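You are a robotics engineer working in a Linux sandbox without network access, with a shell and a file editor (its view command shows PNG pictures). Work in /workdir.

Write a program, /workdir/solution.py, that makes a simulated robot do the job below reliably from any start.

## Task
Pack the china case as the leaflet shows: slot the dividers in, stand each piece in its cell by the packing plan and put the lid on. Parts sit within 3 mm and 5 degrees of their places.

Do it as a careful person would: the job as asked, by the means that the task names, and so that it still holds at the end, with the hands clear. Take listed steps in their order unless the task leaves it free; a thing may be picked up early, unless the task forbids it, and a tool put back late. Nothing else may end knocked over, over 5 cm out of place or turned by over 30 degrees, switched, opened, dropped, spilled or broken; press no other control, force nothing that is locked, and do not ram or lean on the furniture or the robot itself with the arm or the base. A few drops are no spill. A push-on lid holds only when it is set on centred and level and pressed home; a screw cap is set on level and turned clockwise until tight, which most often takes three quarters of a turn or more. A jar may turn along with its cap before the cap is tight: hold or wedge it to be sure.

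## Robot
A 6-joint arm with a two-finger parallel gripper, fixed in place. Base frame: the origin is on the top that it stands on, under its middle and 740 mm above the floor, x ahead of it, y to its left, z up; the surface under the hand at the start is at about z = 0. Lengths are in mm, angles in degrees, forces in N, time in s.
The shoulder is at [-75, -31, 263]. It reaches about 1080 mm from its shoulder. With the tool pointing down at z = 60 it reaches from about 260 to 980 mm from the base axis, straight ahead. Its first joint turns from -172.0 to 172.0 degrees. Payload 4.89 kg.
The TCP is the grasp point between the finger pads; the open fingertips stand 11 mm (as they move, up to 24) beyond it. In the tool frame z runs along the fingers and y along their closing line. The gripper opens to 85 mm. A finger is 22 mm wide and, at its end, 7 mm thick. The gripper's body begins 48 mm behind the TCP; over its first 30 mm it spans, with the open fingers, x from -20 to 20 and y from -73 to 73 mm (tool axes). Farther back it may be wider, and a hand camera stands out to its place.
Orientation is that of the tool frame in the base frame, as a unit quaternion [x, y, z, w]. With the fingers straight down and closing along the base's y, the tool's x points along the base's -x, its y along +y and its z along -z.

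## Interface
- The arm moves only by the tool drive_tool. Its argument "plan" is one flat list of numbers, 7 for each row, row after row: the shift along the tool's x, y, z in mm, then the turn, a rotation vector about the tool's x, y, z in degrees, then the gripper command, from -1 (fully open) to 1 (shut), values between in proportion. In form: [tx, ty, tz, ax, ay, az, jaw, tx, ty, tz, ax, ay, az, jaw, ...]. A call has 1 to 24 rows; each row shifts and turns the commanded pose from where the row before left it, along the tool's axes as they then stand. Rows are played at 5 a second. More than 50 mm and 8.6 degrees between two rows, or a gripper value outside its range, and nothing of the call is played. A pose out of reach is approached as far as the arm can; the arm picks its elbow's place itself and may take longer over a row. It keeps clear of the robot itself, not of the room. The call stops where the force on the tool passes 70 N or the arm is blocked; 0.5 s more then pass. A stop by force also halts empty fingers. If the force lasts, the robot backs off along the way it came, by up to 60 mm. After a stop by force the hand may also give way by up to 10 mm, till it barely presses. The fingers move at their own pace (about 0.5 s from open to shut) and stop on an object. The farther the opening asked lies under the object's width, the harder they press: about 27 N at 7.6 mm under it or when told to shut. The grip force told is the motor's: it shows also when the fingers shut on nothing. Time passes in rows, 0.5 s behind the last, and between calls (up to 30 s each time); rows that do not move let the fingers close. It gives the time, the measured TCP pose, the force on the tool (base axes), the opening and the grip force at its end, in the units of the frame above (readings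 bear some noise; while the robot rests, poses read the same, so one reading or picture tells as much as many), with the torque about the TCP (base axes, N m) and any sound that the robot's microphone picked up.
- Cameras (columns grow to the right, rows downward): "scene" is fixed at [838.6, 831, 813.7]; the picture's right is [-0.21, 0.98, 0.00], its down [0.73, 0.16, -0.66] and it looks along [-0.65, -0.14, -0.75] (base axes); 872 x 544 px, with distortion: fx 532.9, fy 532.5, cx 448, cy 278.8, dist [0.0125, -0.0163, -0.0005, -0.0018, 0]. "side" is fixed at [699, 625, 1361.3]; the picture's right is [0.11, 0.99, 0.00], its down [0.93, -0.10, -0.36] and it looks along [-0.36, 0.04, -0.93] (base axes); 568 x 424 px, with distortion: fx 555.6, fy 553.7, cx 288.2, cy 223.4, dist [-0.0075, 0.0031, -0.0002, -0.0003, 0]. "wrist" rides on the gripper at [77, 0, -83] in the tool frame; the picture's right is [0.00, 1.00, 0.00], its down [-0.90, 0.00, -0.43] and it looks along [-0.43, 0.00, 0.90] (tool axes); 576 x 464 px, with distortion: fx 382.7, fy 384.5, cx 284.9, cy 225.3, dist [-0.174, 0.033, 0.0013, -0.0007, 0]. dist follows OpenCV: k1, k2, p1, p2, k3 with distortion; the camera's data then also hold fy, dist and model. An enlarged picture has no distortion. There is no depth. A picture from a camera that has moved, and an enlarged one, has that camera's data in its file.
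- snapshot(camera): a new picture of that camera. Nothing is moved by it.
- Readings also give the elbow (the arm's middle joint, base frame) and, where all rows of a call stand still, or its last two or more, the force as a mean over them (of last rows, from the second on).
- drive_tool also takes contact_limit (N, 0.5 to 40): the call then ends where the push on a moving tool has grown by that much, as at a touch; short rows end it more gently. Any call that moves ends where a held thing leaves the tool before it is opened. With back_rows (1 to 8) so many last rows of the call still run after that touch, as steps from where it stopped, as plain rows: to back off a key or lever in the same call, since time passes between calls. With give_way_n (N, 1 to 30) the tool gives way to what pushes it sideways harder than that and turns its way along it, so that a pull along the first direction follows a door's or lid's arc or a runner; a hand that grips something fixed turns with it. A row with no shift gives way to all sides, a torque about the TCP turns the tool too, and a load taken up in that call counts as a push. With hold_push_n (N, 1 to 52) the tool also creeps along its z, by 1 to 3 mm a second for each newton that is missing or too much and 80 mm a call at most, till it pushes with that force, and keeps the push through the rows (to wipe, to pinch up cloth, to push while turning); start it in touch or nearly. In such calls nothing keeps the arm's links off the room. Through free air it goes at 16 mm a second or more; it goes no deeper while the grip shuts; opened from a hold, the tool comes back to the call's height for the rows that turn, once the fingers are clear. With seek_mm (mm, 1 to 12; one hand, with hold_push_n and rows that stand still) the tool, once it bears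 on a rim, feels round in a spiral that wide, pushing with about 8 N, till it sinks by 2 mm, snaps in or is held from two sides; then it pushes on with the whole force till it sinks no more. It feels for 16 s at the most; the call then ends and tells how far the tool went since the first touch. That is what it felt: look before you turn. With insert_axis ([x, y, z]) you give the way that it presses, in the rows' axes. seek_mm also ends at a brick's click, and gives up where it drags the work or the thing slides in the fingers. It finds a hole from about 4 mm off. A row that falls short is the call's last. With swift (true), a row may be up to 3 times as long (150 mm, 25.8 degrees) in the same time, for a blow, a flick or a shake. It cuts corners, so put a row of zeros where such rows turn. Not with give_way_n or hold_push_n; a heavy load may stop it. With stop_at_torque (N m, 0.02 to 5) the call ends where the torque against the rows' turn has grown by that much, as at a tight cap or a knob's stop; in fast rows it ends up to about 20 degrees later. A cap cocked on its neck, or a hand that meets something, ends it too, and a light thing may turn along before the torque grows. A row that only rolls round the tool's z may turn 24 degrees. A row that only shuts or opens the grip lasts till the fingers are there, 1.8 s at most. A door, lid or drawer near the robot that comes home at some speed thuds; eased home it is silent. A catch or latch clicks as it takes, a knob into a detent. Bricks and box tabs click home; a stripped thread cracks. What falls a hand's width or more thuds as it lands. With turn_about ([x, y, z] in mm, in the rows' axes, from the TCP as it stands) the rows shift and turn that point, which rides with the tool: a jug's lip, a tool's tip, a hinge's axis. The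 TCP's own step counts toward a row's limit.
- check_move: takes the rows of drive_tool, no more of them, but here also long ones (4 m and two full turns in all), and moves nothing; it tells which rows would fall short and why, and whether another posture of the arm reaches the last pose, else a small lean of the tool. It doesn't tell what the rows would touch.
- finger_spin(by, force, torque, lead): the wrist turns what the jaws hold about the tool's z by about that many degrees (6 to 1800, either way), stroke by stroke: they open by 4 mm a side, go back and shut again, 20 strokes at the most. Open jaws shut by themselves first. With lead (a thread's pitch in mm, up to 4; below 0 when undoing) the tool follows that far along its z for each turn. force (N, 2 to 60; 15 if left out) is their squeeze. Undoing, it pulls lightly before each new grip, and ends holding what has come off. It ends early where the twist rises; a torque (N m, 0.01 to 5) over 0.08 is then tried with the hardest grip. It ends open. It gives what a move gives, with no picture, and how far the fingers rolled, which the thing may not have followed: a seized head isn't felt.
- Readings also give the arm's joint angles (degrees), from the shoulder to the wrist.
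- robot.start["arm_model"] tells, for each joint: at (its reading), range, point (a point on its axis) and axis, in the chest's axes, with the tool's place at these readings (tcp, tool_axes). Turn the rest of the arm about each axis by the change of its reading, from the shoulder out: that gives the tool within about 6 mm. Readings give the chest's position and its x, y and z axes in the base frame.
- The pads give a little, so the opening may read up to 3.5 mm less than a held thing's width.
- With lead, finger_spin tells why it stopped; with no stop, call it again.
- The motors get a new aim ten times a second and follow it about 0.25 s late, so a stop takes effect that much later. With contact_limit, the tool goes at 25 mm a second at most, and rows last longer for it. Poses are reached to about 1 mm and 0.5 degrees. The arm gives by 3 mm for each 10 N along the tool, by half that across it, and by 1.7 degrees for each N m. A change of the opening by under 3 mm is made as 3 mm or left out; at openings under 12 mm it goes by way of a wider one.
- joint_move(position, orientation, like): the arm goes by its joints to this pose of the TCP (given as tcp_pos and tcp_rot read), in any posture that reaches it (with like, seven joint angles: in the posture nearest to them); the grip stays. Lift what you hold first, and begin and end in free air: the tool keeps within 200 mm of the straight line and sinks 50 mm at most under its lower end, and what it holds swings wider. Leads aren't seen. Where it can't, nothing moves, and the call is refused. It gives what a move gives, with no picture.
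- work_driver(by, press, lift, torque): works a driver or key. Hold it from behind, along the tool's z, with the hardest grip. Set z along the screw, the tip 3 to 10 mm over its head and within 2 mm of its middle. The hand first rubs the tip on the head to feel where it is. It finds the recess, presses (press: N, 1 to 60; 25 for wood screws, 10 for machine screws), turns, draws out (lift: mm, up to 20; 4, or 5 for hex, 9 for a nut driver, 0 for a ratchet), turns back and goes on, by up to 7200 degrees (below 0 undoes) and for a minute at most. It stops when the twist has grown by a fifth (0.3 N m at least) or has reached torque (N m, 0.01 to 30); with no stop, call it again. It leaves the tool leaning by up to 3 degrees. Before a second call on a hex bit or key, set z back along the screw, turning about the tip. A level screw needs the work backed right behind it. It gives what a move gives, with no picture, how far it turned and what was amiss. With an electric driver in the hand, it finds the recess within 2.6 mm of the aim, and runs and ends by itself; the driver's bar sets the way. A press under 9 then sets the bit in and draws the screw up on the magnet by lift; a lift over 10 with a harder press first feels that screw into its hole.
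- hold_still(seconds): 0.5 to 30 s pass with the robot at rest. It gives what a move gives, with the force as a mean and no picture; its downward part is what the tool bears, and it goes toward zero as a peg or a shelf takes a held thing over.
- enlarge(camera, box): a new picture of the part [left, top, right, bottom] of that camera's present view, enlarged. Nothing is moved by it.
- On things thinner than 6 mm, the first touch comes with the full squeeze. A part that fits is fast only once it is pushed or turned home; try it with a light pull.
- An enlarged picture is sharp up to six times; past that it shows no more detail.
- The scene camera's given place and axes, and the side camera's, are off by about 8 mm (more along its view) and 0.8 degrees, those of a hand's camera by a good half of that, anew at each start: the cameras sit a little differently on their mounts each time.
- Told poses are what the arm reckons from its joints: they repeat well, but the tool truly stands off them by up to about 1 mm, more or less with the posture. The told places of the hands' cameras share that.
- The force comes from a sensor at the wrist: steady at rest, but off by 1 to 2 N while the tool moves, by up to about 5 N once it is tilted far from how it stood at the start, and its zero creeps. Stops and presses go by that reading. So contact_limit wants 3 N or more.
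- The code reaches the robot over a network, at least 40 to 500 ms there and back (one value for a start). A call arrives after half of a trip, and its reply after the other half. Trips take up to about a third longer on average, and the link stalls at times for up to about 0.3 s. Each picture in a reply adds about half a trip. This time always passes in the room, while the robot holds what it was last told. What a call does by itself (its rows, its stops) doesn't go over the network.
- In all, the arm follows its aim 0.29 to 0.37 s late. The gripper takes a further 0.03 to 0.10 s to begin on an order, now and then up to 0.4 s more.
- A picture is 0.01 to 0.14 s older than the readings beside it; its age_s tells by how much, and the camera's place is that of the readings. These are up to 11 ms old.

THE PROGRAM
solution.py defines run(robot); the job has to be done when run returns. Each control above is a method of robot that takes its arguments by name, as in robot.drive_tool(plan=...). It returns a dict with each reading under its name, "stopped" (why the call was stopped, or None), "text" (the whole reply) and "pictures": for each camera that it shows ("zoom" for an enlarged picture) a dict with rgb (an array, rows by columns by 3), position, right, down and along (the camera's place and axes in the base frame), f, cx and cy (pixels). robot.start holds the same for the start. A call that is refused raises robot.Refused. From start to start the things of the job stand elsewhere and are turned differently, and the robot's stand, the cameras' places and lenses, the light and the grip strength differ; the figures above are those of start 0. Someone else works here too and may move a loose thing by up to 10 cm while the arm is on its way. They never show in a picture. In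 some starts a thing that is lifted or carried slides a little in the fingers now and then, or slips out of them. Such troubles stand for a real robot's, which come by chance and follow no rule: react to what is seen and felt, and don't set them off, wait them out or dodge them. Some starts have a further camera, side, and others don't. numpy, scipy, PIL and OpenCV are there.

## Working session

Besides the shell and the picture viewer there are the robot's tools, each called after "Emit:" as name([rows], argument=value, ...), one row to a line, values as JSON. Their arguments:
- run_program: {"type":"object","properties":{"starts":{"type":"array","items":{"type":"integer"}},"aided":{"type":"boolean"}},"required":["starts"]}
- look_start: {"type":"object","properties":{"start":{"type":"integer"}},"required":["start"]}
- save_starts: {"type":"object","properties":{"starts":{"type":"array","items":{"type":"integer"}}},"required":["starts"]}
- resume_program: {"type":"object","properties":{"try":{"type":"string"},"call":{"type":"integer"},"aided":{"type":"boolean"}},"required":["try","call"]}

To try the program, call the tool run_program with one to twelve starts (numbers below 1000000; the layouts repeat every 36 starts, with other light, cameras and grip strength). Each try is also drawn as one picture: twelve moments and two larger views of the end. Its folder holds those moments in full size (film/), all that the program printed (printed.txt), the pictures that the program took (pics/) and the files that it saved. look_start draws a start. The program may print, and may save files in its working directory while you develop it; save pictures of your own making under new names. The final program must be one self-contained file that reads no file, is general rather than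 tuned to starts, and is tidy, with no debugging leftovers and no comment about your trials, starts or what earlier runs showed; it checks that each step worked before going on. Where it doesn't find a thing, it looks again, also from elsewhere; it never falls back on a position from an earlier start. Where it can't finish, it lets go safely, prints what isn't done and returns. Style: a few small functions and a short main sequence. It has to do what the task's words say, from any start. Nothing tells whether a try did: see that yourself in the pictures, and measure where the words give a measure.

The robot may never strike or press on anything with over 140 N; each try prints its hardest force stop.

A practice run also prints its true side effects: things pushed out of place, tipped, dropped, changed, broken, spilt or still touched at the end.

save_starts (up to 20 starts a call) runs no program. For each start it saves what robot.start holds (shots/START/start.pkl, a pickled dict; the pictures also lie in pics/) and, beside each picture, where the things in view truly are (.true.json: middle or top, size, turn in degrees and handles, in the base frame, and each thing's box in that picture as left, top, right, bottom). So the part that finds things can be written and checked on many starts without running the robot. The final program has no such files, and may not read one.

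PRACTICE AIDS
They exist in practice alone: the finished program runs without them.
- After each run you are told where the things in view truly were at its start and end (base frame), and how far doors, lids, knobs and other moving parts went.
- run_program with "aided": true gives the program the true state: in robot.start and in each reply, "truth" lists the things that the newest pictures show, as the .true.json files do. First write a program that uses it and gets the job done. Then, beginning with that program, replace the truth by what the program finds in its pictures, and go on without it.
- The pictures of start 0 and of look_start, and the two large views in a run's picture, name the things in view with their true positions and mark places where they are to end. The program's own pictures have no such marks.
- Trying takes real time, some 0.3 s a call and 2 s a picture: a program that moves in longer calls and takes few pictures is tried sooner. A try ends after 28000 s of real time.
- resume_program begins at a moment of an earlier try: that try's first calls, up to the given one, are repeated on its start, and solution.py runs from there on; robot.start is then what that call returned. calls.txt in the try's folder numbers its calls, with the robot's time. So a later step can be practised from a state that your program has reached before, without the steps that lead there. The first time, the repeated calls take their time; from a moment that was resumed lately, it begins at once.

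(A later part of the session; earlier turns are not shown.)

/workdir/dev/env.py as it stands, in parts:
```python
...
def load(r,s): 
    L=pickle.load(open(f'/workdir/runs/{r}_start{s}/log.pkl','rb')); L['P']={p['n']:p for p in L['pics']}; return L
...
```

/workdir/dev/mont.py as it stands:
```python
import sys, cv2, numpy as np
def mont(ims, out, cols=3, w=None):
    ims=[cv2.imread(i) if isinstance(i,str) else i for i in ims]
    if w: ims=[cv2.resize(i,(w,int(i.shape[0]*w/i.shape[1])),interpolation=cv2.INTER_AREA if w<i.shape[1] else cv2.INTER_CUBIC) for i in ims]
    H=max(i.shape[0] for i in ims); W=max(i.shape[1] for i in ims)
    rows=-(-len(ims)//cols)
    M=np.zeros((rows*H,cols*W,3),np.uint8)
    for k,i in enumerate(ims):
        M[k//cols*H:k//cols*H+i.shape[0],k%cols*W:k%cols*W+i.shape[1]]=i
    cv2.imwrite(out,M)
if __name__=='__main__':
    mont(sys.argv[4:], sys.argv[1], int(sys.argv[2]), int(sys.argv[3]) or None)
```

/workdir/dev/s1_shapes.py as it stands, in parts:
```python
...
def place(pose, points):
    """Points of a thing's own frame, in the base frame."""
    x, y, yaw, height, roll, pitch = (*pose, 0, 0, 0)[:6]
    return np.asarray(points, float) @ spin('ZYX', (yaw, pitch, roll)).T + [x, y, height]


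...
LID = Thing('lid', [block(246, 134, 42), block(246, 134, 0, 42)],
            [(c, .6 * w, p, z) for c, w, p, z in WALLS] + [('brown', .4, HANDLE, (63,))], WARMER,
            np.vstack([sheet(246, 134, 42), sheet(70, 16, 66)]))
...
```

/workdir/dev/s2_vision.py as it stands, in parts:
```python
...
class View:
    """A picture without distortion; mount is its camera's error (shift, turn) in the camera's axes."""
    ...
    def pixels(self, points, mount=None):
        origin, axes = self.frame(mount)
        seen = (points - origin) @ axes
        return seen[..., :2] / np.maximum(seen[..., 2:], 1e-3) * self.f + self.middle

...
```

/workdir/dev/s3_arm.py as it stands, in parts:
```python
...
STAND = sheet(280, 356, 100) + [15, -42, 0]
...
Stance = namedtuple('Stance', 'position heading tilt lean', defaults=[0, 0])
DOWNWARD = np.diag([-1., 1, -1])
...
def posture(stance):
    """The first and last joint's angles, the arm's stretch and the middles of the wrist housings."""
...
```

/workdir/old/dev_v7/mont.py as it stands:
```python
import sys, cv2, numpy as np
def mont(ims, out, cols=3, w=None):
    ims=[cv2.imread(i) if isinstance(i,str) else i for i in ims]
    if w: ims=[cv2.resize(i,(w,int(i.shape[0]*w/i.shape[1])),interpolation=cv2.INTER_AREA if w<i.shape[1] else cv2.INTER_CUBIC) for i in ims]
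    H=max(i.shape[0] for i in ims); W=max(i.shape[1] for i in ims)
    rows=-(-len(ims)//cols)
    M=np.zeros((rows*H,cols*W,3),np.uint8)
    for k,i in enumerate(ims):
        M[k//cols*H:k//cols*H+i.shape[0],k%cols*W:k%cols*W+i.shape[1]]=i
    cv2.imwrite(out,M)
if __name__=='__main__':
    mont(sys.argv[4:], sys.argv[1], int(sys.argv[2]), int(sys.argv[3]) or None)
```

Emit:
run_program(starts=[5107,5110,5115,5116,5117,5118,5119,5120], aided=true)

```text
start 5107: the program ran to its end; ended at 591 s after 472 calls; force stops 0; side effects: none; picture: runs/049_start5107/film.png
truly, at the start (base frame, mm): china case middle [648.0, -285.0, 25.0], turned -47.0 degrees; long divider middle [542.0, 57.0, 26.0], turned -68.0 degrees; short divider middle [450.0, 99.0, 26.0], turned -68.0 degrees; short divider middle [504.0, -37.0, 26.0], turned -68.0 degrees; short divider middle [509.0, 44.0, 26.0], turned -68.0 degrees; egg cup middle [874.0, -451.0, 31.0], turned 166.0 degrees; egg cup middle [964.0, -437.0, 31.0], turned 147.0 degrees; egg cup middle [490.0, -528.0, 31.0], turned -140.0 degrees; egg cup middle [884.0, -307.0, 31.0], turned -137.0 degrees; cordial cup middle [830.0, -221.0, 32.0], turned -18.0 degrees; cordial cup middle [844.0, -367.0, 32.0], turned 2.0 degrees; salt shaker middle [736.0, -118.0, 33.0], turned 107.0 degrees; pepper shaker middle [745.0, -451.0, 33.0], turned 168.0 degrees; china case lid middle [340.0, -176.0, 33.0], turned -24.0 degrees
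truly, at the end (base frame, mm): china case middle [649.0, -285.0, 25.0], turned -47.0 degrees; long divider middle [649.0, -285.0, 29.0], turned 133.0 degrees; short divider middle [611.0, -244.0, 29.0], turned -137.0 degrees; short divider middle [649.0, -285.0, 29.0], turned -137.0 degrees; short divider middle [687.0, -327.0, 29.0], turned -137.0 degrees; egg cup middle [874.0, -451.0, 31.0], turned 166.0 degrees; egg cup middle [964.0, -437.0, 31.0], turned 147.0 degrees; egg cup middle [490.0, -528.0, 31.0], turned -140.0 degrees; egg cup middle [884.0, -307.0, 31.0], turned -137.0 degrees; cordial cup middle [830.0, -221.0, 32.0], turned -18.0 degrees; cordial cup middle [844.0, -367.0, 32.0], turned 2.0 degrees; salt shaker middle [736.0, -118.0, 33.0], turned 107.0 degrees; pepper shaker middle [745.0, -451.0, 33.0], turned 168.0 degrees; china case lid middle [340.0, -176.0, 33.0], turned -24.0 degrees

start 5110: the program ran to its end; ended at 574 s after 440 calls; force stops 0; side effects: none; picture: runs/049_start5110/film.png
truly, at the start (base frame, mm): china case middle [534.0, -223.0, 25.0], turned -171.0 degrees; long divider middle [464.0, 104.0, 26.0], turned -44.0 degrees; short divider middle [363.0, 103.0, 26.0], turned -44.0 degrees; short divider middle [469.0, 3.0, 26.0], turned -44.0 degrees; short divider middle [440.0, 78.0, 26.0], turned -44.0 degrees; egg cup middle [778.0, -187.0, 31.0], turned 117.0 degrees; egg cup middle [636.0, -592.0, 31.0], turned -5.0 degrees; egg cup middle [887.0, -420.0, 31.0], turned 23.0 degrees; egg cup middle [953.0, -324.0, 31.0], turned 36.0 degrees; cordial cup middle [731.0, -355.0, 32.0], turned 62.0 degrees; cordial cup middle [580.0, -531.0, 32.0], turned -84.0 degrees; salt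 shaker middle [606.0, -393.0, 33.0], turned -65.0 degrees; pepper shaker middle [877.0, -296.0, 33.0], turned 41.0 degrees; china case lid middle [288.0, -73.0, 33.0], turned -44.0 degrees
truly, at the end (base frame, mm): china case middle [535.0, -224.0, 25.0], turned -171.0 degrees; long divider middle [535.0, -224.0, 29.0], turned 9.0 degrees; short divider middle [480.0, -233.0, 29.0], turned -81.0 degrees; short divider middle [535.0, -224.0, 29.0], turned -81.0 degrees; short divider middle [590.0, -215.0, 29.0], turned -81.0 degrees; egg cup middle [778.0, -187.0, 31.0], turned 117.0 degrees; egg cup middle [636.0, -592.0, 31.0], turned -5.0 degrees; egg cup middle [887.0, -420.0, 31.0], turned 23.0 degrees; egg cup middle [953.0, -324.0, 31.0], turned 36.0 degrees; cordial cup middle [731.0, -355.0, 32.0], turned 62.0 degrees; cordial cup middle [580.0, -531.0, 32.0], turned -84.0 degrees; salt shaker middle [606.0, -393.0, 33.0], turned -65.0 degrees; pepper shaker middle [877.0, -296.0, 33.0], turned 41.0 degrees; china case lid middle [288.0, -73.0, 33.0], turned -44.0 degrees

start 5115: the program ran to its end; ended at 466 s after 333 calls; force stops 0; side effects: none; picture: runs/049_start5115/film.png
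truly, at the start (base frame, mm): china case middle [590.0, -160.0, 25.0], turned 41.0 degrees; long divider middle [549.0, 143.0, 26.0], turned -52.0 degrees; short divider middle [449.0, 157.0, 26.0], turned -52.0 degrees; short divider middle [539.0, 43.0, 26.0], turned -52.0 degrees; short divider middle [521.0, 122.0, 26.0], turned -52.0 degrees; egg cup middle [895.0, -209.0, 31.0], turned -78.0 degrees; egg cup middle [808.0, -639.0, 31.0], turned 176.0 degrees; egg cup middle [723.0, -529.0, 31.0], turned 168.0 degrees; egg cup middle [1055.0, -330.0, 31.0], turned -158.0 degrees; cordial cup middle [795.0, -394.0, 32.0], turned 42.0 degrees; cordial cup middle [814.0, -496.0, 32.0], turned -75.0 degrees; salt shaker middle [915.0, -486.0, 33.0], turned 41.0 degrees; pepper shaker middle [762.0, -328.0, 33.0], turned 115.0 degrees; china case lid middle [375.0, -41.0, 33.0], turned -21.0 degrees
truly, at the end (base frame, mm): china case middle [590.0, -160.0, 25.0], turned 41.0 degrees; long divider middle [590.0, -160.0, 29.0], turned -139.0 degrees; short divider middle [548.0, -197.0, 29.0], turned 131.0 degrees; short divider middle [632.0, -124.0, 29.0], turned -49.0 degrees; short divider middle [590.0, -160.0, 29.0], turned 131.0 degrees; egg cup middle [895.0, -209.0, 31.0], turned -78.0 degrees; egg cup middle [808.0, -639.0, 31.0], turned 176.0 degrees; egg cup middle [723.0, -529.0, 31.0], turned 168.0 degrees; egg cup middle [1055.0, -330.0, 31.0], turned -158.0 degrees; cordial cup middle [795.0, -394.0, 32.0], turned 42.0 degrees; cordial cup middle [814.0, -496.0, 32.0], turned -75.0 degrees; salt shaker middle [915.0, -486.0, 33.0], turned 41.0 degrees; pepper shaker middle [762.0, -328.0, 33.0], turned 115.0 degrees; china case lid middle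 [375.0, -41.0, 33.0], turned -21.0 degrees; leaflet middle [738.0, 197.0, 133.0], turned -44.0 degrees; divider rack middle [522.0, 122.0, 9.0], turned -52.0 degrees

start 5116: the program ran to its end; ended at 495 s after 345 calls; force stops 0; side effects: none; picture: runs/049_start5116/film.png
truly, at the start (base frame, mm): china case middle [390.0, -418.0, 25.0], turned 3.0 degrees; long divider middle [508.0, -150.0, 26.0], turned -83.0 degrees; short divider middle [430.0, -86.0, 26.0], turned -83.0 degrees; short divider middle [447.0, -231.0, 26.0], turned -83.0 degrees; short divider middle [473.0, -154.0, 26.0], turned -83.0 degrees; egg cup middle [328.0, -787.0, 31.0], turned -23.0 degrees; egg cup middle [246.0, -894.0, 31.0], turned -26.0 degrees; egg cup middle [200.0, -493.0, 31.0], turned 171.0 degrees; egg cup middle [222.0, -755.0, 31.0], turned -16.0 degrees; cordial cup middle [181.0, -597.0, 32.0], turned 111.0 degrees; cordial cup middle [85.0, -439.0, 32.0], turned 77.0 degrees; salt shaker middle [548.0, -567.0, 33.0], turned -85.0 degrees; pepper shaker middle [278.0, -603.0, 33.0], turned 154.0 degrees; china case lid middle [311.0, -147.0, 33.0], turned -95.0 degrees; divider rack middle [473.0, -154.0, 9.0], turned -83.0 degrees; leaflet middle [663.0, -270.0, 133.0], turned -90.0 degrees
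truly, at the end (base frame, mm): china case middle [392.0, -417.0, 25.0], turned 3.0 degrees; long divider middle [391.0, -417.0, 29.0], turned -177.0 degrees; short divider middle [336.0, -420.0, 29.0], turned 93.0 degrees; short divider middle [447.0, -413.0, 29.0], turned -87.0 degrees; short divider middle [392.0, -417.0, 29.0], turned 93.0 degrees; egg cup middle [328.0, -787.0, 31.0], turned -23.0 degrees; egg cup middle [246.0, -894.0, 31.0], turned -26.0 degrees; egg cup middle [200.0, -493.0, 31.0], turned 171.0 degrees; egg cup middle [222.0, -755.0, 31.0], turned -16.0 degrees; cordial cup middle [181.0, -597.0, 32.0], turned 111.0 degrees; cordial cup middle [85.0, -439.0, 32.0], turned 77.0 degrees; salt shaker middle [548.0, -567.0, 33.0], turned -85.0 degrees; pepper shaker middle [278.0, -603.0, 33.0], turned 154.0 degrees; china case lid middle [311.0, -147.0, 33.0], turned -95.0 degrees; leaflet middle [663.0, -270.0, 133.0], turned -90.0 degrees; divider rack middle [484.0, -152.0, 9.0], turned -84.0 degrees

start 5117: the program ran to its end; ended at 537 s after 329 calls; force stops 0; side effects: none; picture: runs/049_start5117/film.png
truly, at the start (base frame, mm): china case middle [577.0, -242.0, 25.0], turned -160.0 degrees; long divider middle [552.0, 106.0, 26.0], turned -71.0 degrees; short divider middle [462.0, 152.0, 26.0], turned -71.0 degrees; short divider middle [509.0, 14.0, 26.0], turned -71.0 degrees; short divider middle [519.0, 94.0, 26.0], turned -71.0 degrees; egg cup middle [746.0, -344.0, 31.0], turned 4.0 degrees; egg cup middle [899.0, -210.0, 31.0], turned -112.0 degrees; egg cup middle [822.0, -395.0, 31.0], turned 115.0 degrees; egg cup middle [916.0, -486.0, 31.0], turned -2.0 degrees; cordial cup middle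 [999.0, -427.0, 32.0], turned -76.0 degrees; cordial cup middle [917.0, -314.0, 32.0], turned 97.0 degrees; salt shaker middle [575.0, -481.0, 33.0], turned -141.0 degrees; pepper shaker middle [800.0, -156.0, 33.0], turned 63.0 degrees; china case lid middle [315.0, -120.0, 33.0], turned -28.0 degrees; divider rack middle [519.0, 94.0, 9.0], turned -71.0 degrees; leaflet middle [768.0, 159.0, 133.0], turned -46.0 degrees
truly, at the end (base frame, mm): china case middle [577.0, -242.0, 25.0], turned -159.0 degrees; long divider middle [577.0, -243.0, 29.0], turned -159.0 degrees; short divider middle [629.0, -223.0, 29.0], turned -70.0 degrees; short divider middle [577.0, -243.0, 29.0], turned -69.0 degrees; short divider middle [524.0, -263.0, 29.0], turned -69.0 degrees; egg cup middle [746.0, -344.0, 31.0], turned 4.0 degrees; egg cup middle [899.0, -210.0, 31.0], turned -112.0 degrees; egg cup middle [822.0, -395.0, 31.0], turned 115.0 degrees; egg cup middle [916.0, -486.0, 31.0], turned -2.0 degrees; cordial cup middle [999.0, -427.0, 32.0], turned -76.0 degrees; cordial cup middle [917.0, -314.0, 32.0], turned 97.0 degrees; salt shaker middle [575.0, -481.0, 33.0], turned -141.0 degrees; pepper shaker middle [800.0, -156.0, 33.0], turned 63.0 degrees; china case lid middle [315.0, -120.0, 33.0], turned -28.0 degrees

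start 5118: the program ran to its end; ended at 926 s after 972 calls; force stops 0; side effects: none; picture: runs/049_start5118/film.png
truly, at the start (base frame, mm): china case middle [641.0, -166.0, 25.0], turned -55.0 degrees; long divider middle [510.0, 178.0, 26.0], turned -52.0 degrees; short divider middle [410.0, 193.0, 26.0], turned -52.0 degrees; short divider middle [500.0, 78.0, 26.0], turned -52.0 degrees; short divider middle [483.0, 157.0, 26.0], turned -52.0 degrees; egg cup middle [695.0, -569.0, 31.0], turned -12.0 degrees; egg cup middle [859.0, -402.0, 31.0], turned 35.0 degrees; egg cup middle [531.0, -342.0, 31.0], turned 21.0 degrees; egg cup middle [960.0, -402.0, 31.0], turned -56.0 degrees; cordial cup middle [487.0, -449.0, 32.0], turned 116.0 degrees; cordial cup middle [430.0, -290.0, 32.0], turned -33.0 degrees; salt shaker middle [728.0, -390.0, 33.0], turned -18.0 degrees; pepper shaker middle [883.0, -211.0, 33.0], turned -92.0 degrees; china case lid middle [315.0, -69.0, 33.0], turned -66.0 degrees; leaflet middle [747.0, 179.0, 133.0], turned -44.0 degrees
truly, at the end (base frame, mm): china case middle [642.0, -167.0, 25.0], turned -55.0 degrees; long divider middle [642.0, -168.0, 29.0], turned -55.0 degrees; short divider middle [441.0, -244.0, 21.0], turned -146.0 degrees; short divider middle [610.0, -122.0, 29.0], turned 35.0 degrees; short divider middle [642.0, -168.0, 29.0], turned 35.0 degrees; egg cup middle [695.0, -569.0, 31.0], turned -12.0 degrees; egg cup middle [859.0, -402.0, 31.0], turned 35.0 degrees; egg cup middle [531.0, -342.0, 31.0], turned 21.0 degrees; egg cup middle [960.0, -402.0, 31.0], turned -56.0 degrees; cordial cup middle [487.0, -449.0, 32.0], turned 116.0 degrees; cordial cup middle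 [429.0, -290.0, 32.0], turned -32.0 degrees; salt shaker middle [728.0, -390.0, 33.0], turned -18.0 degrees; pepper shaker middle [883.0, -211.0, 33.0], turned -92.0 degrees; china case lid middle [315.0, -69.0, 33.0], turned -66.0 degrees; packing plan middle [1039.0, -126.0, 113.0], turned -42.0 degrees; leaflet middle [747.0, 179.0, 133.0], turned -44.0 degrees
Stopped, as the fallen short divider is not to be seen. Not done: short divider.

start 5119: the program ran to its end; ended at 964 s after 687 calls; force stops 0; side effects: none; picture: runs/049_start5119/film.png
truly, at the start (base frame, mm): china case middle [578.0, -140.0, 25.0], turned -45.0 degrees; long divider middle [484.0, 157.0, 26.0], turned -40.0 degrees; short divider middle [383.0, 151.0, 26.0], turned -40.0 degrees; short divider middle [494.0, 57.0, 26.0], turned -40.0 degrees; short divider middle [461.0, 130.0, 26.0], turned -40.0 degrees; egg cup middle [470.0, -215.0, 31.0], turned 22.0 degrees; egg cup middle [647.0, -356.0, 31.0], turned 4.0 degrees; egg cup middle [858.0, -399.0, 31.0], turned -29.0 degrees; egg cup middle [723.0, -131.0, 31.0], turned -33.0 degrees; cordial cup middle [789.0, -261.0, 32.0], turned -15.0 degrees; cordial cup middle [820.0, -136.0, 32.0], turned -175.0 degrees; salt shaker middle [907.0, -242.0, 33.0], turned 135.0 degrees; pepper shaker middle [911.0, -346.0, 33.0], turned 18.0 degrees; china case lid middle [308.0, -17.0, 33.0], turned -66.0 degrees; divider rack middle [461.0, 130.0, 9.0], turned -40.0 degrees
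truly, at the end (base frame, mm): china case middle [578.0, -140.0, 25.0], turned -45.0 degrees; long divider middle [578.0, -140.0, 29.0], turned 135.0 degrees; short divider middle [539.0, -101.0, 29.0], turned 45.0 degrees; short divider middle [578.0, -140.0, 29.0], turned 44.0 degrees; short divider middle [390.0, -78.0, 44.0], turned -155.0 degrees; egg cup middle [470.0, -215.0, 31.0], turned 22.0 degrees; egg cup middle [647.0, -356.0, 31.0], turned 4.0 degrees; egg cup middle [858.0, -399.0, 31.0], turned -29.0 degrees; egg cup middle [723.0, -131.0, 31.0], turned -33.0 degrees; cordial cup middle [789.0, -261.0, 32.0], turned -15.0 degrees; cordial cup middle [820.0, -136.0, 32.0], turned -175.0 degrees; salt shaker middle [907.0, -242.0, 33.0], turned 135.0 degrees; pepper shaker middle [911.0, -346.0, 33.0], turned 18.0 degrees; china case lid middle [307.0, -22.0, 33.0], turned -66.0 degrees; divider rack middle [461.0, 131.0, 9.0], turned -40.0 degrees; leaflet middle [623.0, 266.0, 133.0], turned -51.0 degrees
Stopped, as something is in the way at the short divider. Not done: short divider.

start 5120: the program ran to its end; ended at 436 s after 332 calls; force stops 0; side effects: none; picture: runs/049_start5120/film.png
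truly, at the start (base frame, mm): china case middle [624.0, -154.0, 25.0], turned 31.0 degrees; long divider middle [559.0, 122.0, 26.0], turned -63.0 degrees; short divider middle [463.0, 154.0, 26.0], turned -63.0 degrees; short divider middle [530.0, 25.0, 26.0], turned -63.0 degrees; short divider middle [528.0, 106.0, 26.0], turned -63.0 degrees; egg cup middle [746.0, -17.0, 31.0], turned -65.0 degrees; egg cup middle [771.0, -286.0, 31.0], turned -134.0 degrees; egg cup middle [841.0, -162.0, 31.0], turned -15.0 degrees; egg cup middle [883.0, -300.0, 31.0], turned -94.0 degrees; cordial cup middle [768.0, -418.0, 32.0], turned 75.0 degrees; cordial cup middle [763.0, -529.0, 32.0], turned 174.0 degrees; salt shaker middle [843.0, -624.0, 33.0], turned 116.0 degrees; pepper shaker middle [853.0, -463.0, 33.0], turned 151.0 degrees; china case lid middle [368.0, -21.0, 33.0], turned -32.0 degrees; divider rack middle [528.0, 106.0, 9.0], turned -63.0 degrees
truly, at the end (base frame, mm): china case middle [624.0, -155.0, 25.0], turned 31.0 degrees; long divider middle [625.0, -155.0, 29.0], turned -149.0 degrees; short divider middle [577.0, -184.0, 29.0], turned -59.0 degrees; short divider middle [624.0, -155.0, 29.0], turned -59.0 degrees; short divider middle [673.0, -126.0, 29.0], turned 121.0 degrees; egg cup middle [746.0, -17.0, 31.0], turned -65.0 degrees; egg cup middle [772.0, -286.0, 31.0], turned -132.0 degrees; egg cup middle [841.0, -162.0, 31.0], turned -15.0 degrees; egg cup middle [883.0, -300.0, 31.0], turned -94.0 degrees; cordial cup middle [768.0, -418.0, 32.0], turned 75.0 degrees; cordial cup middle [763.0, -529.0, 32.0], turned 174.0 degrees; salt shaker middle [843.0, -624.0, 33.0], turned 116.0 degrees; pepper shaker middle [853.0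, -463.0, 33.0], turned 151.0 degrees; china case lid middle [368.0, -21.0, 33.0], turned -32.0 degrees; leaflet middle [784.0, 148.0, 133.0], turned -45.0 degrees; divider rack middle [528.0, 106.0, 9.0], turned -63.0 degrees
```

```bash
cd /workdir && python3 dev/ver.py 049 9 | cut -c1-420; grep -n -E '^# (SETBACK|DROP|propped|gripped|seated|placed|approach|WARN|on top)|STOP|stopped' runs/049_start5119/log.txt | cut -c1-130 | sed -n '18,90p'
```

```text
5107 n8+4 piece 261.4 div 1.1 lid 327.7 z33 tilt 0 | 86: drop; 133:fingers missed the long divider; 179:thing is in the way at the long divider; 224:thing is in the way at the long divider
5110 n8+4 piece 351.6 div 0.4 lid 289.5 z33 tilt 0 | 128: drop; 237:arm was stopped on its way, or lost its load
5115 n8+4 piece 481.0 div 0.8 lid 245.7 z33 tilt 0 | 218: drop
5116 n8+4 piece 449.2 div 1.4 lid 281.9 z33 tilt 1 | 89: drop
5117 n8+4 piece 383.4 div 1.2 lid 289.0 z33 tilt 0 | 84: drop
5118 n8+4 piece 318.3 div 216.8 lid 341.4 z33 tilt 180 | 143: drop; 203:fingers missed the short divider; 385:fingers missed the short divider; 479:fallen short divider is not to be seen; 578:fallen short divider is not to be seen; 675:fallen short divider is not to be seen; 775:fallen short divider is not to be seen; 873:fallen short divider is not to be seen; 968:fallen short divider is not to be seen
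5119 n8+4 piece 303.5 div 165.1 lid 295.6 z33 tilt 90 | 181: drop; 242:thing is in the way at the short divider; 345:thing is in the way at the short divider; 399:thing is in the way at the short divider; 451:thing is in the way at the short divider; 511:thing is in the way at the short divider; 566:thing is in the way at the short divider; 627:thing is in the way at the short divider; 682:thing is in the way at the 
5120 n8+4 piece 487.5 div 1.0 lid 288.9 z33 tilt 0 | 217: drop
185:# WARN tight [3.]
186:# approach [ 669. -170.   70.] [381.  -0.   0.]
193:# gripped short divider
197:233 t322 r10 contact=3 [354.7 -89.   65.8] h-156.7 F [-0.1, 0.2, 0.1] T [-0.04, 0.05, 0.01] o 42.0 stopped in row 6: the force
198:# placed 1.8
205:242 t336 r9 contact=4 [419.5 -37.9  79. ] h-155.8 F [0.6, 2.1, 0.4] T [-0.05, 0.05, -0.12] o 51.6 stopped in row 9: the arm wa
206:# SETBACK something is in the way at the short divider
220:# approach [473.  73.  48.] [140.   0.   0.]
228:# gripped short divider
240:282 t402 r5 contact=3 [ 559.4 -158.2   51.4] h-135.6 F [-0.5, -0.3, 0.7] T [-0.02, -0.03, 0.03] o 3.9 stopped in row 5: the fo
241:# seated 0.4
268:# on top 0.64 [0.96 0.96] [390.7 -73.4  24.4  44.4   1.3   0.9]
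269:# propped [390.7 -73.4  24.4  44.4   1.3   0.9]
270:# approach [427. -57.  64.] [24. -0.  0.]
277:# gripped short divider
281:330 t466 r9 contact=3 [428.2 -58.5  64. ] h23.7 F [-0.1, 0.0, 0.2] T [-0.03, 0.01, 0.03] o 42.0 stopped in row 6: the force on
282:# placed 0.0
295:345 t491 r10 contact=4 [420.6 -39.1  79.3] h-156.3 F [-0.2, 2.2, 0.4] T [-0.04, 0.01, -0.02] o 51.6 stopped in row 10: the arm
296:# SETBACK something is in the way at the short divider
319:# on top 0.68 [0.92 0.96] [392.8 -76.6  23.6  42.5   2.7  -0.3]
320:# propped [392.8 -76.6  23.6  42.5   2.7  -0.3]
321:# WARN tight [2.]
322:# approach [429. -61.  62.] [204.  -0.  -0.]
330:# gripped short divider
333:390 t554 r9 contact=3 [428.9 -60.7  62.2] h-156.5 F [-0.3, -0.4, 0.6] T [0.02, 0.01, 0.03] o 42.0 stopped in row 8: the force 
334:# placed -1.8
341:399 t568 r9 contact=4 [420.3 -39.8  79.4] h-156.5 F [0.1, 2.3, 0.4] T [-0.08, 0.0, -0.04] o 51.6 stopped in row 9: the arm was
342:# SETBACK something is in the way at the short divider
363:# on top 0.67 [0.88 0.91] [392.1 -78.4  23.6  43.9   5.3  -0.4]
364:# propped [392.1 -78.4  23.6  43.9   5.3  -0.4]
365:# WARN tight [0.]
366:# approach [374. -86.  64.] [204.  -0.  -0.]
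373:# gripped short divider
377:442 t620 r11 contact=3 [374.3 -85.   64.2] h-156.5 F [-0.5, -0.4, -0.7] T [0.05, -0.02, 0.03] o 42.0 stopped in row 8: the for
378:# placed 0.2
385:451 t634 r10 contact=4 [421.3 -41.2  80.6] h-157.6 F [0.0, 1.8, 0.4] T [-0.03, 0.02, -0.01] o 51.6 stopped in row 10: the arm 
386:# SETBACK something is in the way at the short divider
409:# on top 0.68 [0.93 0.96] [394.1 -79.4  22.2  42.7   2.    0. ]
410:# propped [394.1 -79.4  22.2  42.7   2.    0. ]
411:# WARN tight [-1.]
412:# approach [413. -72.  63.] [22. -0.  0.]
419:# gripped short divider
423:496 t692 r9 contact=3 [410.7 -71.6  64.2] h23.3 F [0.0, -0.4, 0.4] T [0.04, -0.01, 0.01] o 42.0 stopped in row 7: the force on
424:# placed 0.2
437:511 t717 r10 contact=4 [421.2 -41.4  81.2] h-156.5 F [0.0, 2.0, 0.7] T [0.0, 0.03, -0.04] o 51.6 stopped in row 10: the arm wa
438:# SETBACK something is in the way at the short divider
461:# on top 0.68 [0.86 0.95] [391.7 -81.2  23.2  43.    2.3  -0.1]
462:# propped [391.7 -81.2  23.2  43.    2.3  -0.1]
463:# WARN tight [-0.]
464:# approach [373. -89.  63.] [203.  -0.  -0.]
472:# gripped short divider
476:557 t782 r10 contact=3 [372.9 -84.9  64.3] h-156.2 F [0.2, -0.1, 0.6] T [-0.06, 0.05, 0.01] o 42.0 stopped in row 7: the force
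477:# placed 0.3
484:566 t795 r10 contact=4 [424.9 -43.5  70. ] h-156.3 F [0.0, 2.3, 0.0] T [-0.11, -0.01, -0.03] o 51.6 stopped in row 10: the arm
485:# SETBACK something is in the way at the short divider
508:# on top 0.68 [0.86 0.95] [393.8 -78.9  22.4  42.2   2.8  -0.1]
509:# propped [393.8 -78.9  22.4  42.2   2.8  -0.1]
510:# WARN tight [-1.]
511:# approach [412. -71.  62.] [22.  0.  0.]
518:# gripped short divider
523:612 t855 r10 contact=3 [410.  -70.5  64.3] h23.7 F [0.0, -0.3, 0.7] T [0.0, 0.03, 0.03] o 42.0 stopped in row 8: the force on 
524:# placed 0.3
537:627 t879 r10 contact=4 [423.7 -43.7  70.6] h-156.2 F [0.1, 2.1, 0.2] T [-0.1, 0.03, -0.04] o 51.6 stopped in row 10: the arm w
538:# SETBACK something is in the way at the short divider
561:# on top 0.68 [0.81 0.82] [390.9 -80.1  23.4  44.3   2.   -0.2]
562:# propped [390.9 -80.1  23.4  44.3   2.   -0.2]
563:# WARN tight [1.]
564:# approach [373. -88.  64.] [203.  -0.  -0.]
572:# gripped short divider
576:673 t942 r9 contact=3 [371.  -83.3  64.5] h-156.2 F [-0.2, 0.1, -0.3] T [-0.04, 0.01, 0.03] o 42.0 stopped in row 6: the force
577:# placed 0.5
584:682 t957 r9 contact=4 [418.3 -40.6  78.4] h-155.6 F [-0.4, 2.3, 0.1] T [-0.13, -0.04, 0.0] o 51.6 stopped in row 9: the arm wa
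585:# SETBACK something is in the way at the short divider
```

```bash
cd /workdir && awk '/^(23[3-9]|24[0-5]) /' runs/049_start5119/log.txt | cut -c1-330; grep -E '^(23[6-9]|24[0-9]|25[0-9]|26[0-9]) ' runs/049_start5119/calls.txt | cut -c1-160 | head -5; ls runs/049_start5119/film
```

```text
233 t322 r10 contact=3 [354.7 -89.   65.8] h-156.7 F [-0.1, 0.2, 0.1] T [-0.04, 0.05, 0.01] o 42.0 stopped in row 6: the force on the tool changed by | short divider [-40.6   0.1 -20.8] yaw -0 tilt 89
234 t323 r1  [354.7 -88.9  66. ] h-156.7 F [0.0, 0.2, 0.5] T [-0.04, 0.05, 0.03] o 51.6  
235 t325 r6  [354.5 -88.2 170. ] h-156.7 F [-0.1, 0.0, -0.4] T [0.0, 0.0, 0.02] o 51.6  
237 t327 r1  [354.7 -88.3 170.1] h-156.7 F [0.0, 0.1, -0.3] T [-0.03, 0.01, 0.02] o 51.6  
239 t330 r9  [409.9  -5.2 169.9] h-155.7 F [-0.2, 2.3, 0.4] T [-0.06, 0.02, -0.02] o 51.6  
240 t331 r3  [410.7  -6.3  86.8] h-156.5 F [0.3, 2.6, 1.5] T [0.04, 0.11, -0.1] o 51.6  
241 t332 r1  [410.8  -5.4  86.6] h-156.5 F [0.2, 2.4, 1.3] T [0.02, 0.09, -0.08] o 51.6  
242 t336 r9 contact=4 [419.5 -37.9  79. ] h-155.8 F [0.6, 2.1, 0.4] T [-0.05, 0.05, -0.12] o 51.6 stopped in row 9: the arm was blocked (forearm on  
243 t338 r1  [419.3 -37.8  79.1] h-155.8 F [0.1, 2.4, 0.4] T [-0.08, 0.02, -0.07] o 65.7  
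244 t340 r5  [419.8 -37.8 169.5] h-155.8 F [0.2, 2.3, 0.3] T [-0.08, 0.05, -0.06] o 65.7  
245 t341 r1  [419.8 -37.8 169.4] h-155.8 F [0.1, 2.5, 0.4] T [-0.07, 0.05, -0.08] o 85.2  
236 325.7 s check_move
237 326.9 s drive_tool
238 327.1 s check_move
239 329.8 s drive_tool
240 331.4 s drive_tool
00_0s.png
01_43s.png
02_82s.png
03_122s.png
04_179s.png
05_251s.png
06_315s.png
07_435s.png
08_598s.png
09_737s.png
10_868s.png
11_964s.png
```

View /workdir/runs/049_start5119/film.png

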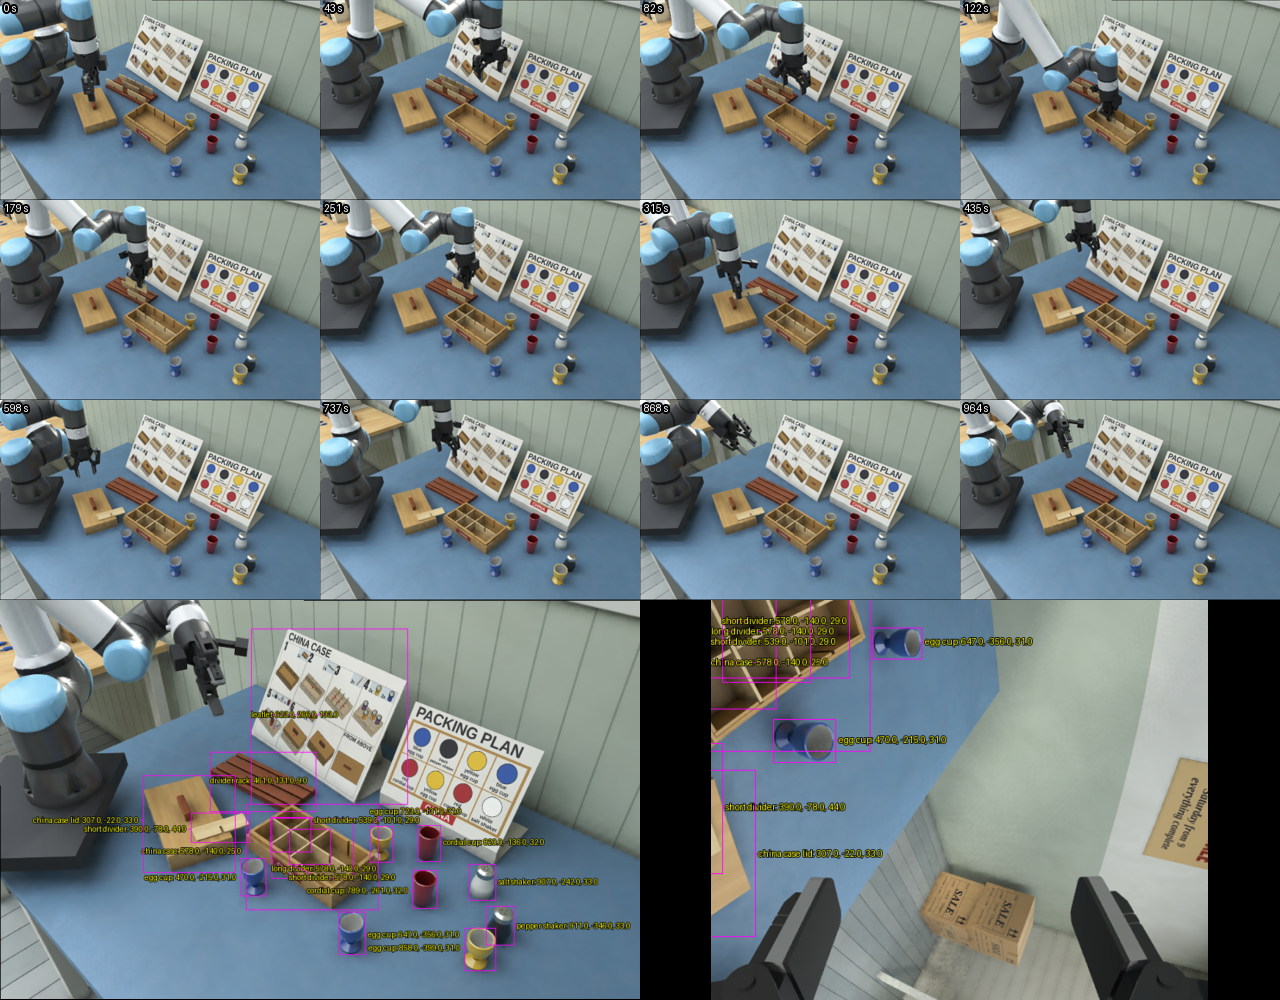

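```bash
cd /workdir && cat dev/dbg.py | head -90; grep -o "blocked[^\"]\{0,80\}" -r runs/049_start5119/*.txt | sort | uniq -c | head
```

```text
# ---------------------------------------------------------------- development only
import pickle, time, traceback
LOG = open('log.txt', 'w'); STATE = {}
np.set_printoptions(precision=2, suppress=True, linewidth=200)
def note(*a):
    print('#', *a, file=LOG, flush=True); STATE['tag'] = str(a[0])
class Rec:
    def __init__(s, r):
        s.r = r; s.start = r.start; s.Refused = r.Refused; s.pics = []; s.n = 0; s.last = r.start; s.seen = {}
    def __getattr__(s, name):
        def f(**k):
            x = getattr(s.r, name)(**k); s.n += 1
            if name == 'check_move':
                if 'fall short' in x['text']: print('# NO', x['text'].split('(', 1)[-1][:90], file=LOG, flush=True)
                return x
            if 'tcp_pos' in x: s.last = x
            p = np.array(s.last['tcp_pos']); A = Rotation.from_quat(s.last['tcp_rot']).as_matrix(); h = np.degrees(np.arctan2(-A[0, 1], A[1, 1]))
            held = ''
            T = [t for t in x.get('truth') or [] if 'rack' not in t['name'] and t['name'] != 'china case']
            if T and s.last['grip_force'] > 5:
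                t = min(T, key=lambda t: np.linalg.norm(t['centre'] - p))
                if np.linalg.norm(t['centre'] - p) < 90: held = '| %s %s yaw %.0f tilt %s' % (t['name'], np.round(spin('z', -h) @ (t['centre'] - p), 1), wrap(t['yaw'] - h, 180), t['tilt'])
            if name == 'enlarge':
                s.pics.append(dict(n=s.n, tag=STATE.get('tag'), camera=k['camera'], pic=x['pictures']['zoom'], truth=x.get('truth'), pos=p, axes=A, opening=s.last['opening']))
                print(s.n, 'pic', k['camera'], held, file=LOG, flush=True)
            else:
                o = ' '.join('%s=%s' % (a[:7], b) for a, b in k.items() if a != 'plan')
                snd = [l for l in x['text'].split('\n') if 'sound' in l.lower() or 'heard' in l.lower() or 'short' in l.lower()]
                print(s.n, 't%.0f' % x['clock'], 'r%d' % (len(k.get('plan', [])) // 7), o, p, 'h%.1f' % h, 'F', x['ft_force'], 'T', x['ft_torque'], 'o', x['opening'], (x['stopped'] or '')[:50], *snd, held, file=LOG, flush=True)
            return x
        return f
_run, _Bench = run, Bench
class Bench(_Bench):
    def __init__(s, r):
        super().__init__(r); STATE['bench'] = s
def run(robot):
    rec = Rec(robot); t0 = time.process_time()
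    try:
        _run(rec)
    except Exception:
        traceback.print_exc(file=LOG); print('CRASH', traceback.format_exc()[-300:])
    note('cpu', round(time.process_time() - t0))
    b = STATE['bench']
    STATE['bench'].arm.look('scene'); final_report(rec)
    pickle.dump(dict(pics=rec.pics, mount=b.arm.mounts['wrist'], poses=b.poses), open('log.pkl', 'wb')); LOG.close()
def final_report(rec):
    T = {}
    for p in rec.pics[-1:]:
        for t in p['truth'] or []: T[(t['name'], tuple(t['centre']))] = t
    note('final', [(t['name'], t['centre'], t['yaw'], t['tilt']) for t in T.values()])
      5 runs/049_start5119/log.txt:blocked (forearm on 
      3 runs/049_start5119/log.txt:blocked (forearm on  
```

```bash
cd /workdir && cp solution.py /tmp/sol_keep.py && cat > solution.py <<'EOF'
def run(robot):
    print(robot.start['text'][:900])
    robot.snapshot(camera='scene')
EOF
sed -n '238,246p' runs/049_start5119/calls.txt
```

```text
238 327.1 s check_move
239 329.8 s drive_tool
240 331.4 s drive_tool
241 332.5 s drive_tool
242 336.3 s drive_tool
243 337.6 s drive_tool
244 339.5 s drive_tool
245 340.9 s drive_tool
246 341.2 s check_move
```

Emit:
resume_program(try="049_start5119", call=242)

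```text
start 5119: the program ran to its end; ended at 337 s after 1 calls; force stops 0; side effects: sp short2 is still touched; picture: runs/050_start5119/film.png
truly, at the start (base frame, mm): china case middle [578.0, -140.0, 25.0], turned -45.0 degrees; long divider middle [484.0, 157.0, 26.0], turned -40.0 degrees; short divider middle [383.0, 151.0, 26.0], turned -40.0 degrees; short divider middle [494.0, 57.0, 26.0], turned -40.0 degrees; short divider middle [461.0, 130.0, 26.0], turned -40.0 degrees; egg cup middle [470.0, -215.0, 31.0], turned 22.0 degrees; egg cup middle [647.0, -356.0, 31.0], turned 4.0 degrees; egg cup middle [858.0, -399.0, 31.0], turned -29.0 degrees; egg cup middle [723.0, -131.0, 31.0], turned -33.0 degrees; cordial cup middle [789.0, -261.0, 32.0], turned -15.0 degrees; cordial cup middle [820.0, -136.0, 32.0], turned -175.0 degrees; salt shaker middle [907.0, -242.0, 33.0], turned 135.0 degrees; pepper shaker middle [911.0, -346.0, 33.0], turned 18.0 degrees; china case lid middle [308.0, -17.0, 33.0], turned -66.0 degrees; divider rack middle [461.0, 130.0, 9.0], turned -40.0 degrees
truly, at the end (base frame, mm): china case middle [578.0, -140.0, 25.0], turned -45.0 degrees; long divider middle [578.0, -141.0, 29.0], turned 135.0 degrees; short divider middle [539.0, -101.0, 29.0], turned 45.0 degrees; short divider middle [494.0, 57.0, 26.0], turned -40.0 degrees; short divider middle [392.0, -75.0, 47.0], turned -156.0 degrees; egg cup middle [470.0, -215.0, 31.0], turned 22.0 degrees; egg cup middle [647.0, -356.0, 31.0], turned 4.0 degrees; egg cup middle [858.0, -399.0, 31.0], turned -29.0 degrees; egg cup middle [723.0, -131.0, 31.0], turned -33.0 degrees; cordial cup middle [789.0, -261.0, 32.0], turned -15.0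 degrees; cordial cup middle [820.0, -136.0, 32.0], turned -175.0 degrees; salt shaker middle [907.0, -242.0, 33.0], turned 135.0 degrees; pepper shaker middle [911.0, -346.0, 33.0], turned 18.0 degrees; china case lid middle [308.0, -18.0, 33.0], turned -66.0 degrees; divider rack middle [461.0, 131.0, 9.0], turned -40.0 degrees; leaflet middle [623.0, 266.0, 133.0], turned -51.0 degrees
clock: 336.3
tcp_pos: [419.6, -38.1, 79.2]
tcp_rot: [0.835, 0.177, 0.107, 0.51]
ft_force: [0.6, 2.1, 0.4]
ft_torque: [-0.05, 0.05, -0.12]
opening: 51.6
grip_force: 0.1
joint angles: [5.2, 56.7, 0.0, 146.5, 235.2, 147.5, 143.3]
elbow: [413.0, 38.9, 495.9]
joints allow a turn about the tool's z of: [30.0, -310.0]
the forearm leant on something, up to 76 N
chest position: [0.0, 0.0, 262.9]
chest axes: [[1.0, 0.0, 0.0], [0.0, 1.0, 0.0], [0.0, 0.0, 1.0]]
hardest press of base, trunk or arm so far: 76 N
stops so far: 1
stopped in row 9: the arm was blocked (forearm on something outside); the commanded pose is now the measured one
```

```bash
cd /workdir && cp /tmp/sol_keep.py solution.py && cat dev/env.py | head -20; cat > /tmp/p.py <<'EOF'
exec(open('/workdir/dev/env.py').read())
import pickle
A=Rotation.from_quat([0.835, 0.177, 0.107, 0.51]).as_matrix()
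s=Stance(np.array([419.6,-38.1,79.2]), *Rotation.from_matrix(A@DOWNWARD).as_euler('ZYX',degrees=True)*[1,-1,1])
print(s, posture(s))
import glob
st=pickle.load(open(sorted(glob.glob('/workdir/shots/*/start.pkl'))[0],'rb'))
print(st['arm_model'])
EOF
python3 /tmp/p.py; ls runs/050_start5119 runs/050_start5119/pics | head -20; grep -rn -i "leant\|hardest press" runs/*/printed.txt | head
```

```text
import sys,time,pickle,glob; sys.path.insert(0,'/workdir/dev')
from mont import *
def note(*a): pass
exec(''.join(open(f).read() for f in sorted(glob.glob('/workdir/dev/s[1-9]_*.py'))))
np.set_printoptions(precision=2,suppress=True,linewidth=170)
def load(r,s): 
    L=pickle.load(open(f'/workdir/runs/{r}_start{s}/log.pkl','rb')); L['P']={p['n']:p for p in L['pics']}; return L
def V(L,n): return View(L['P'][n]['pic'],L['mount'])
Stance(position=array([419.6, -38.1,  79.2]), heading=np.float64(-156.1283596546344), tilt=np.float64(0.10598633595678673), lean=np.float64(62.80896760472741)) (np.float64(5.091293643147468), np.float64(143.31170540770745), np.float64(237.24783053884772), array([[332.68, 158.82, 189.78],
       [248.21, 151.3 , 136.79],
       [260.1 ,  17.83, 136.79]]))
{'at': [102.67, 5.69, 0.0, 108.29, 114.04, 89.96, 102.83], 'range': [[-170.0, 170.0], [-95.0, 112.0], [0.0, 0.0], [2.0, 164.0], [-66.0, 273.0], [-170.0, 170.0], [-175.0, 175.0]], 'point': [[60.0, 0.0, 0.0], [-74.6, -30.3, 0.0], [-74.6, -30.3, 0.0], [43.9, 39.6, 422.9], [-34.6, 389.0, 263.6], [-158.5, 361.2, 263.6], [-180.6, 458.8, 163.7]], 'axis': [[0.0, 0.0, 1.0], [-0.9757, -0.2193, 0.0], [0.0, 0.0, 0.0], [-0.9757, -0.2193, 0.0], [0.9757, 0.2193, 0.0], [0.2193, -0.9757, -0.001], [-0.0009, 0.0008, -1.0]], 'slides': [False, False, False, False, False, False, False], 'tcp': [-180.7, 458.9, 21.6], 'tool_axes':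 [[-1.0, 0.0028, 0.0009], [0.0028, 1.0, 0.0008], [-0.0009, 0.0008, -1.0]]}
runs/050_start5119:
calls.txt
film
film.png
pics
printed.txt
solution.py

runs/050_start5119/pics:
279_scene.json
279_scene.png
runs/050_start5119/printed.txt:11:the forearm leant on something, up to 76 N
runs/050_start5119/printed.txt:14:hardest press of base, trunk or arm so far: 76 N
```

View /workdir/runs/050_start5119/film.png

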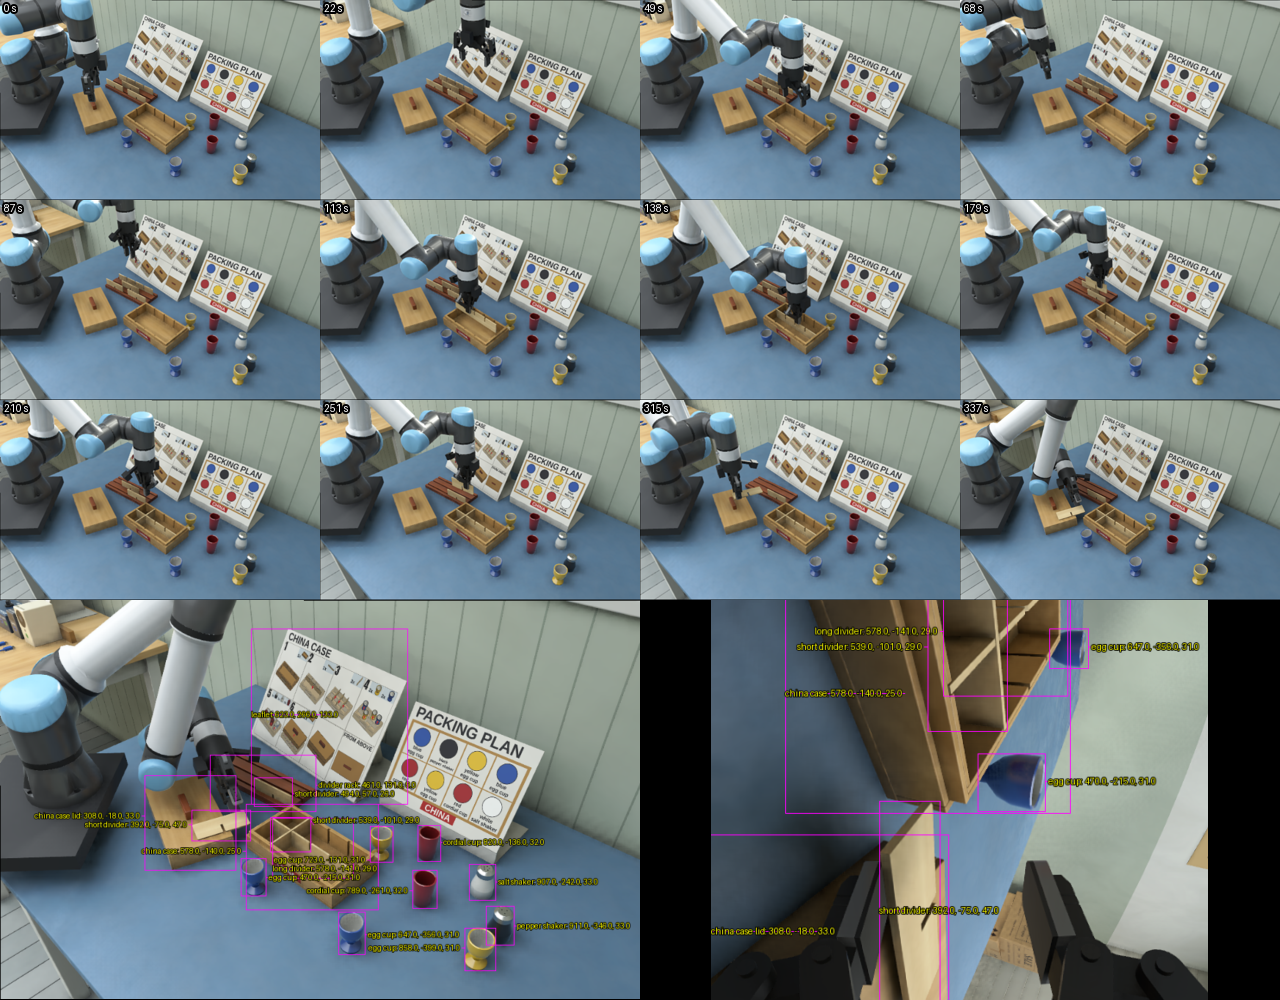

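```bash
cd /workdir && cat > /tmp/p.py <<'EOF'
exec(open('/workdir/dev/env.py').read())
import json
j=json.load(open('runs/050_start5119/pics/279_scene.json')); im=cv2.imread('runs/050_start5119/pics/279_scene.png')
print({k:v for k,v in j.items()})
j['rgb']=im[...,::-1]; v=View(j,np.zeros(6))
K=4; big=cv2.resize(im,None,fx=K,fy=K,interpolation=cv2.INTER_CUBIC)
def dot(p,c,r=3):
    for q in np.atleast_2d(v.pixels(np.atleast_2d(np.array(p,float)))): cv2.circle(big,tuple(int(x) for x in (q+.5)*K),r,c,-1)
dot(STAND[::7],(0,255,0),2)
dot([[332.68,158.82,189.78],[248.21,151.3,136.79],[260.1,17.83,136.79],[413,39,496]],(0,0,255),6)
dot(place([308,-18,-66],LID.bulk)[::3],(255,0,255),2)
cv2.imwrite('v/a.png',big[:1500,:1600])
EOF
python3 /tmp/p.py
```

```text
{'position': [589.5, -944.7, 780.6], 'right': [0.9997, -0.0226, 0.0], 'down': [-0.0143, -0.6328, -0.7742], 'along': [0.0175, 0.774, -0.6329], 'f': 735.5, 'cx': 448.0, 'cy': 278.8, 'fy': 734.9, 'dist': [0.0125, -0.0163, -0.0005, -0.0018, 0], 'model': 'radial', 'age_s': 0.052}
```

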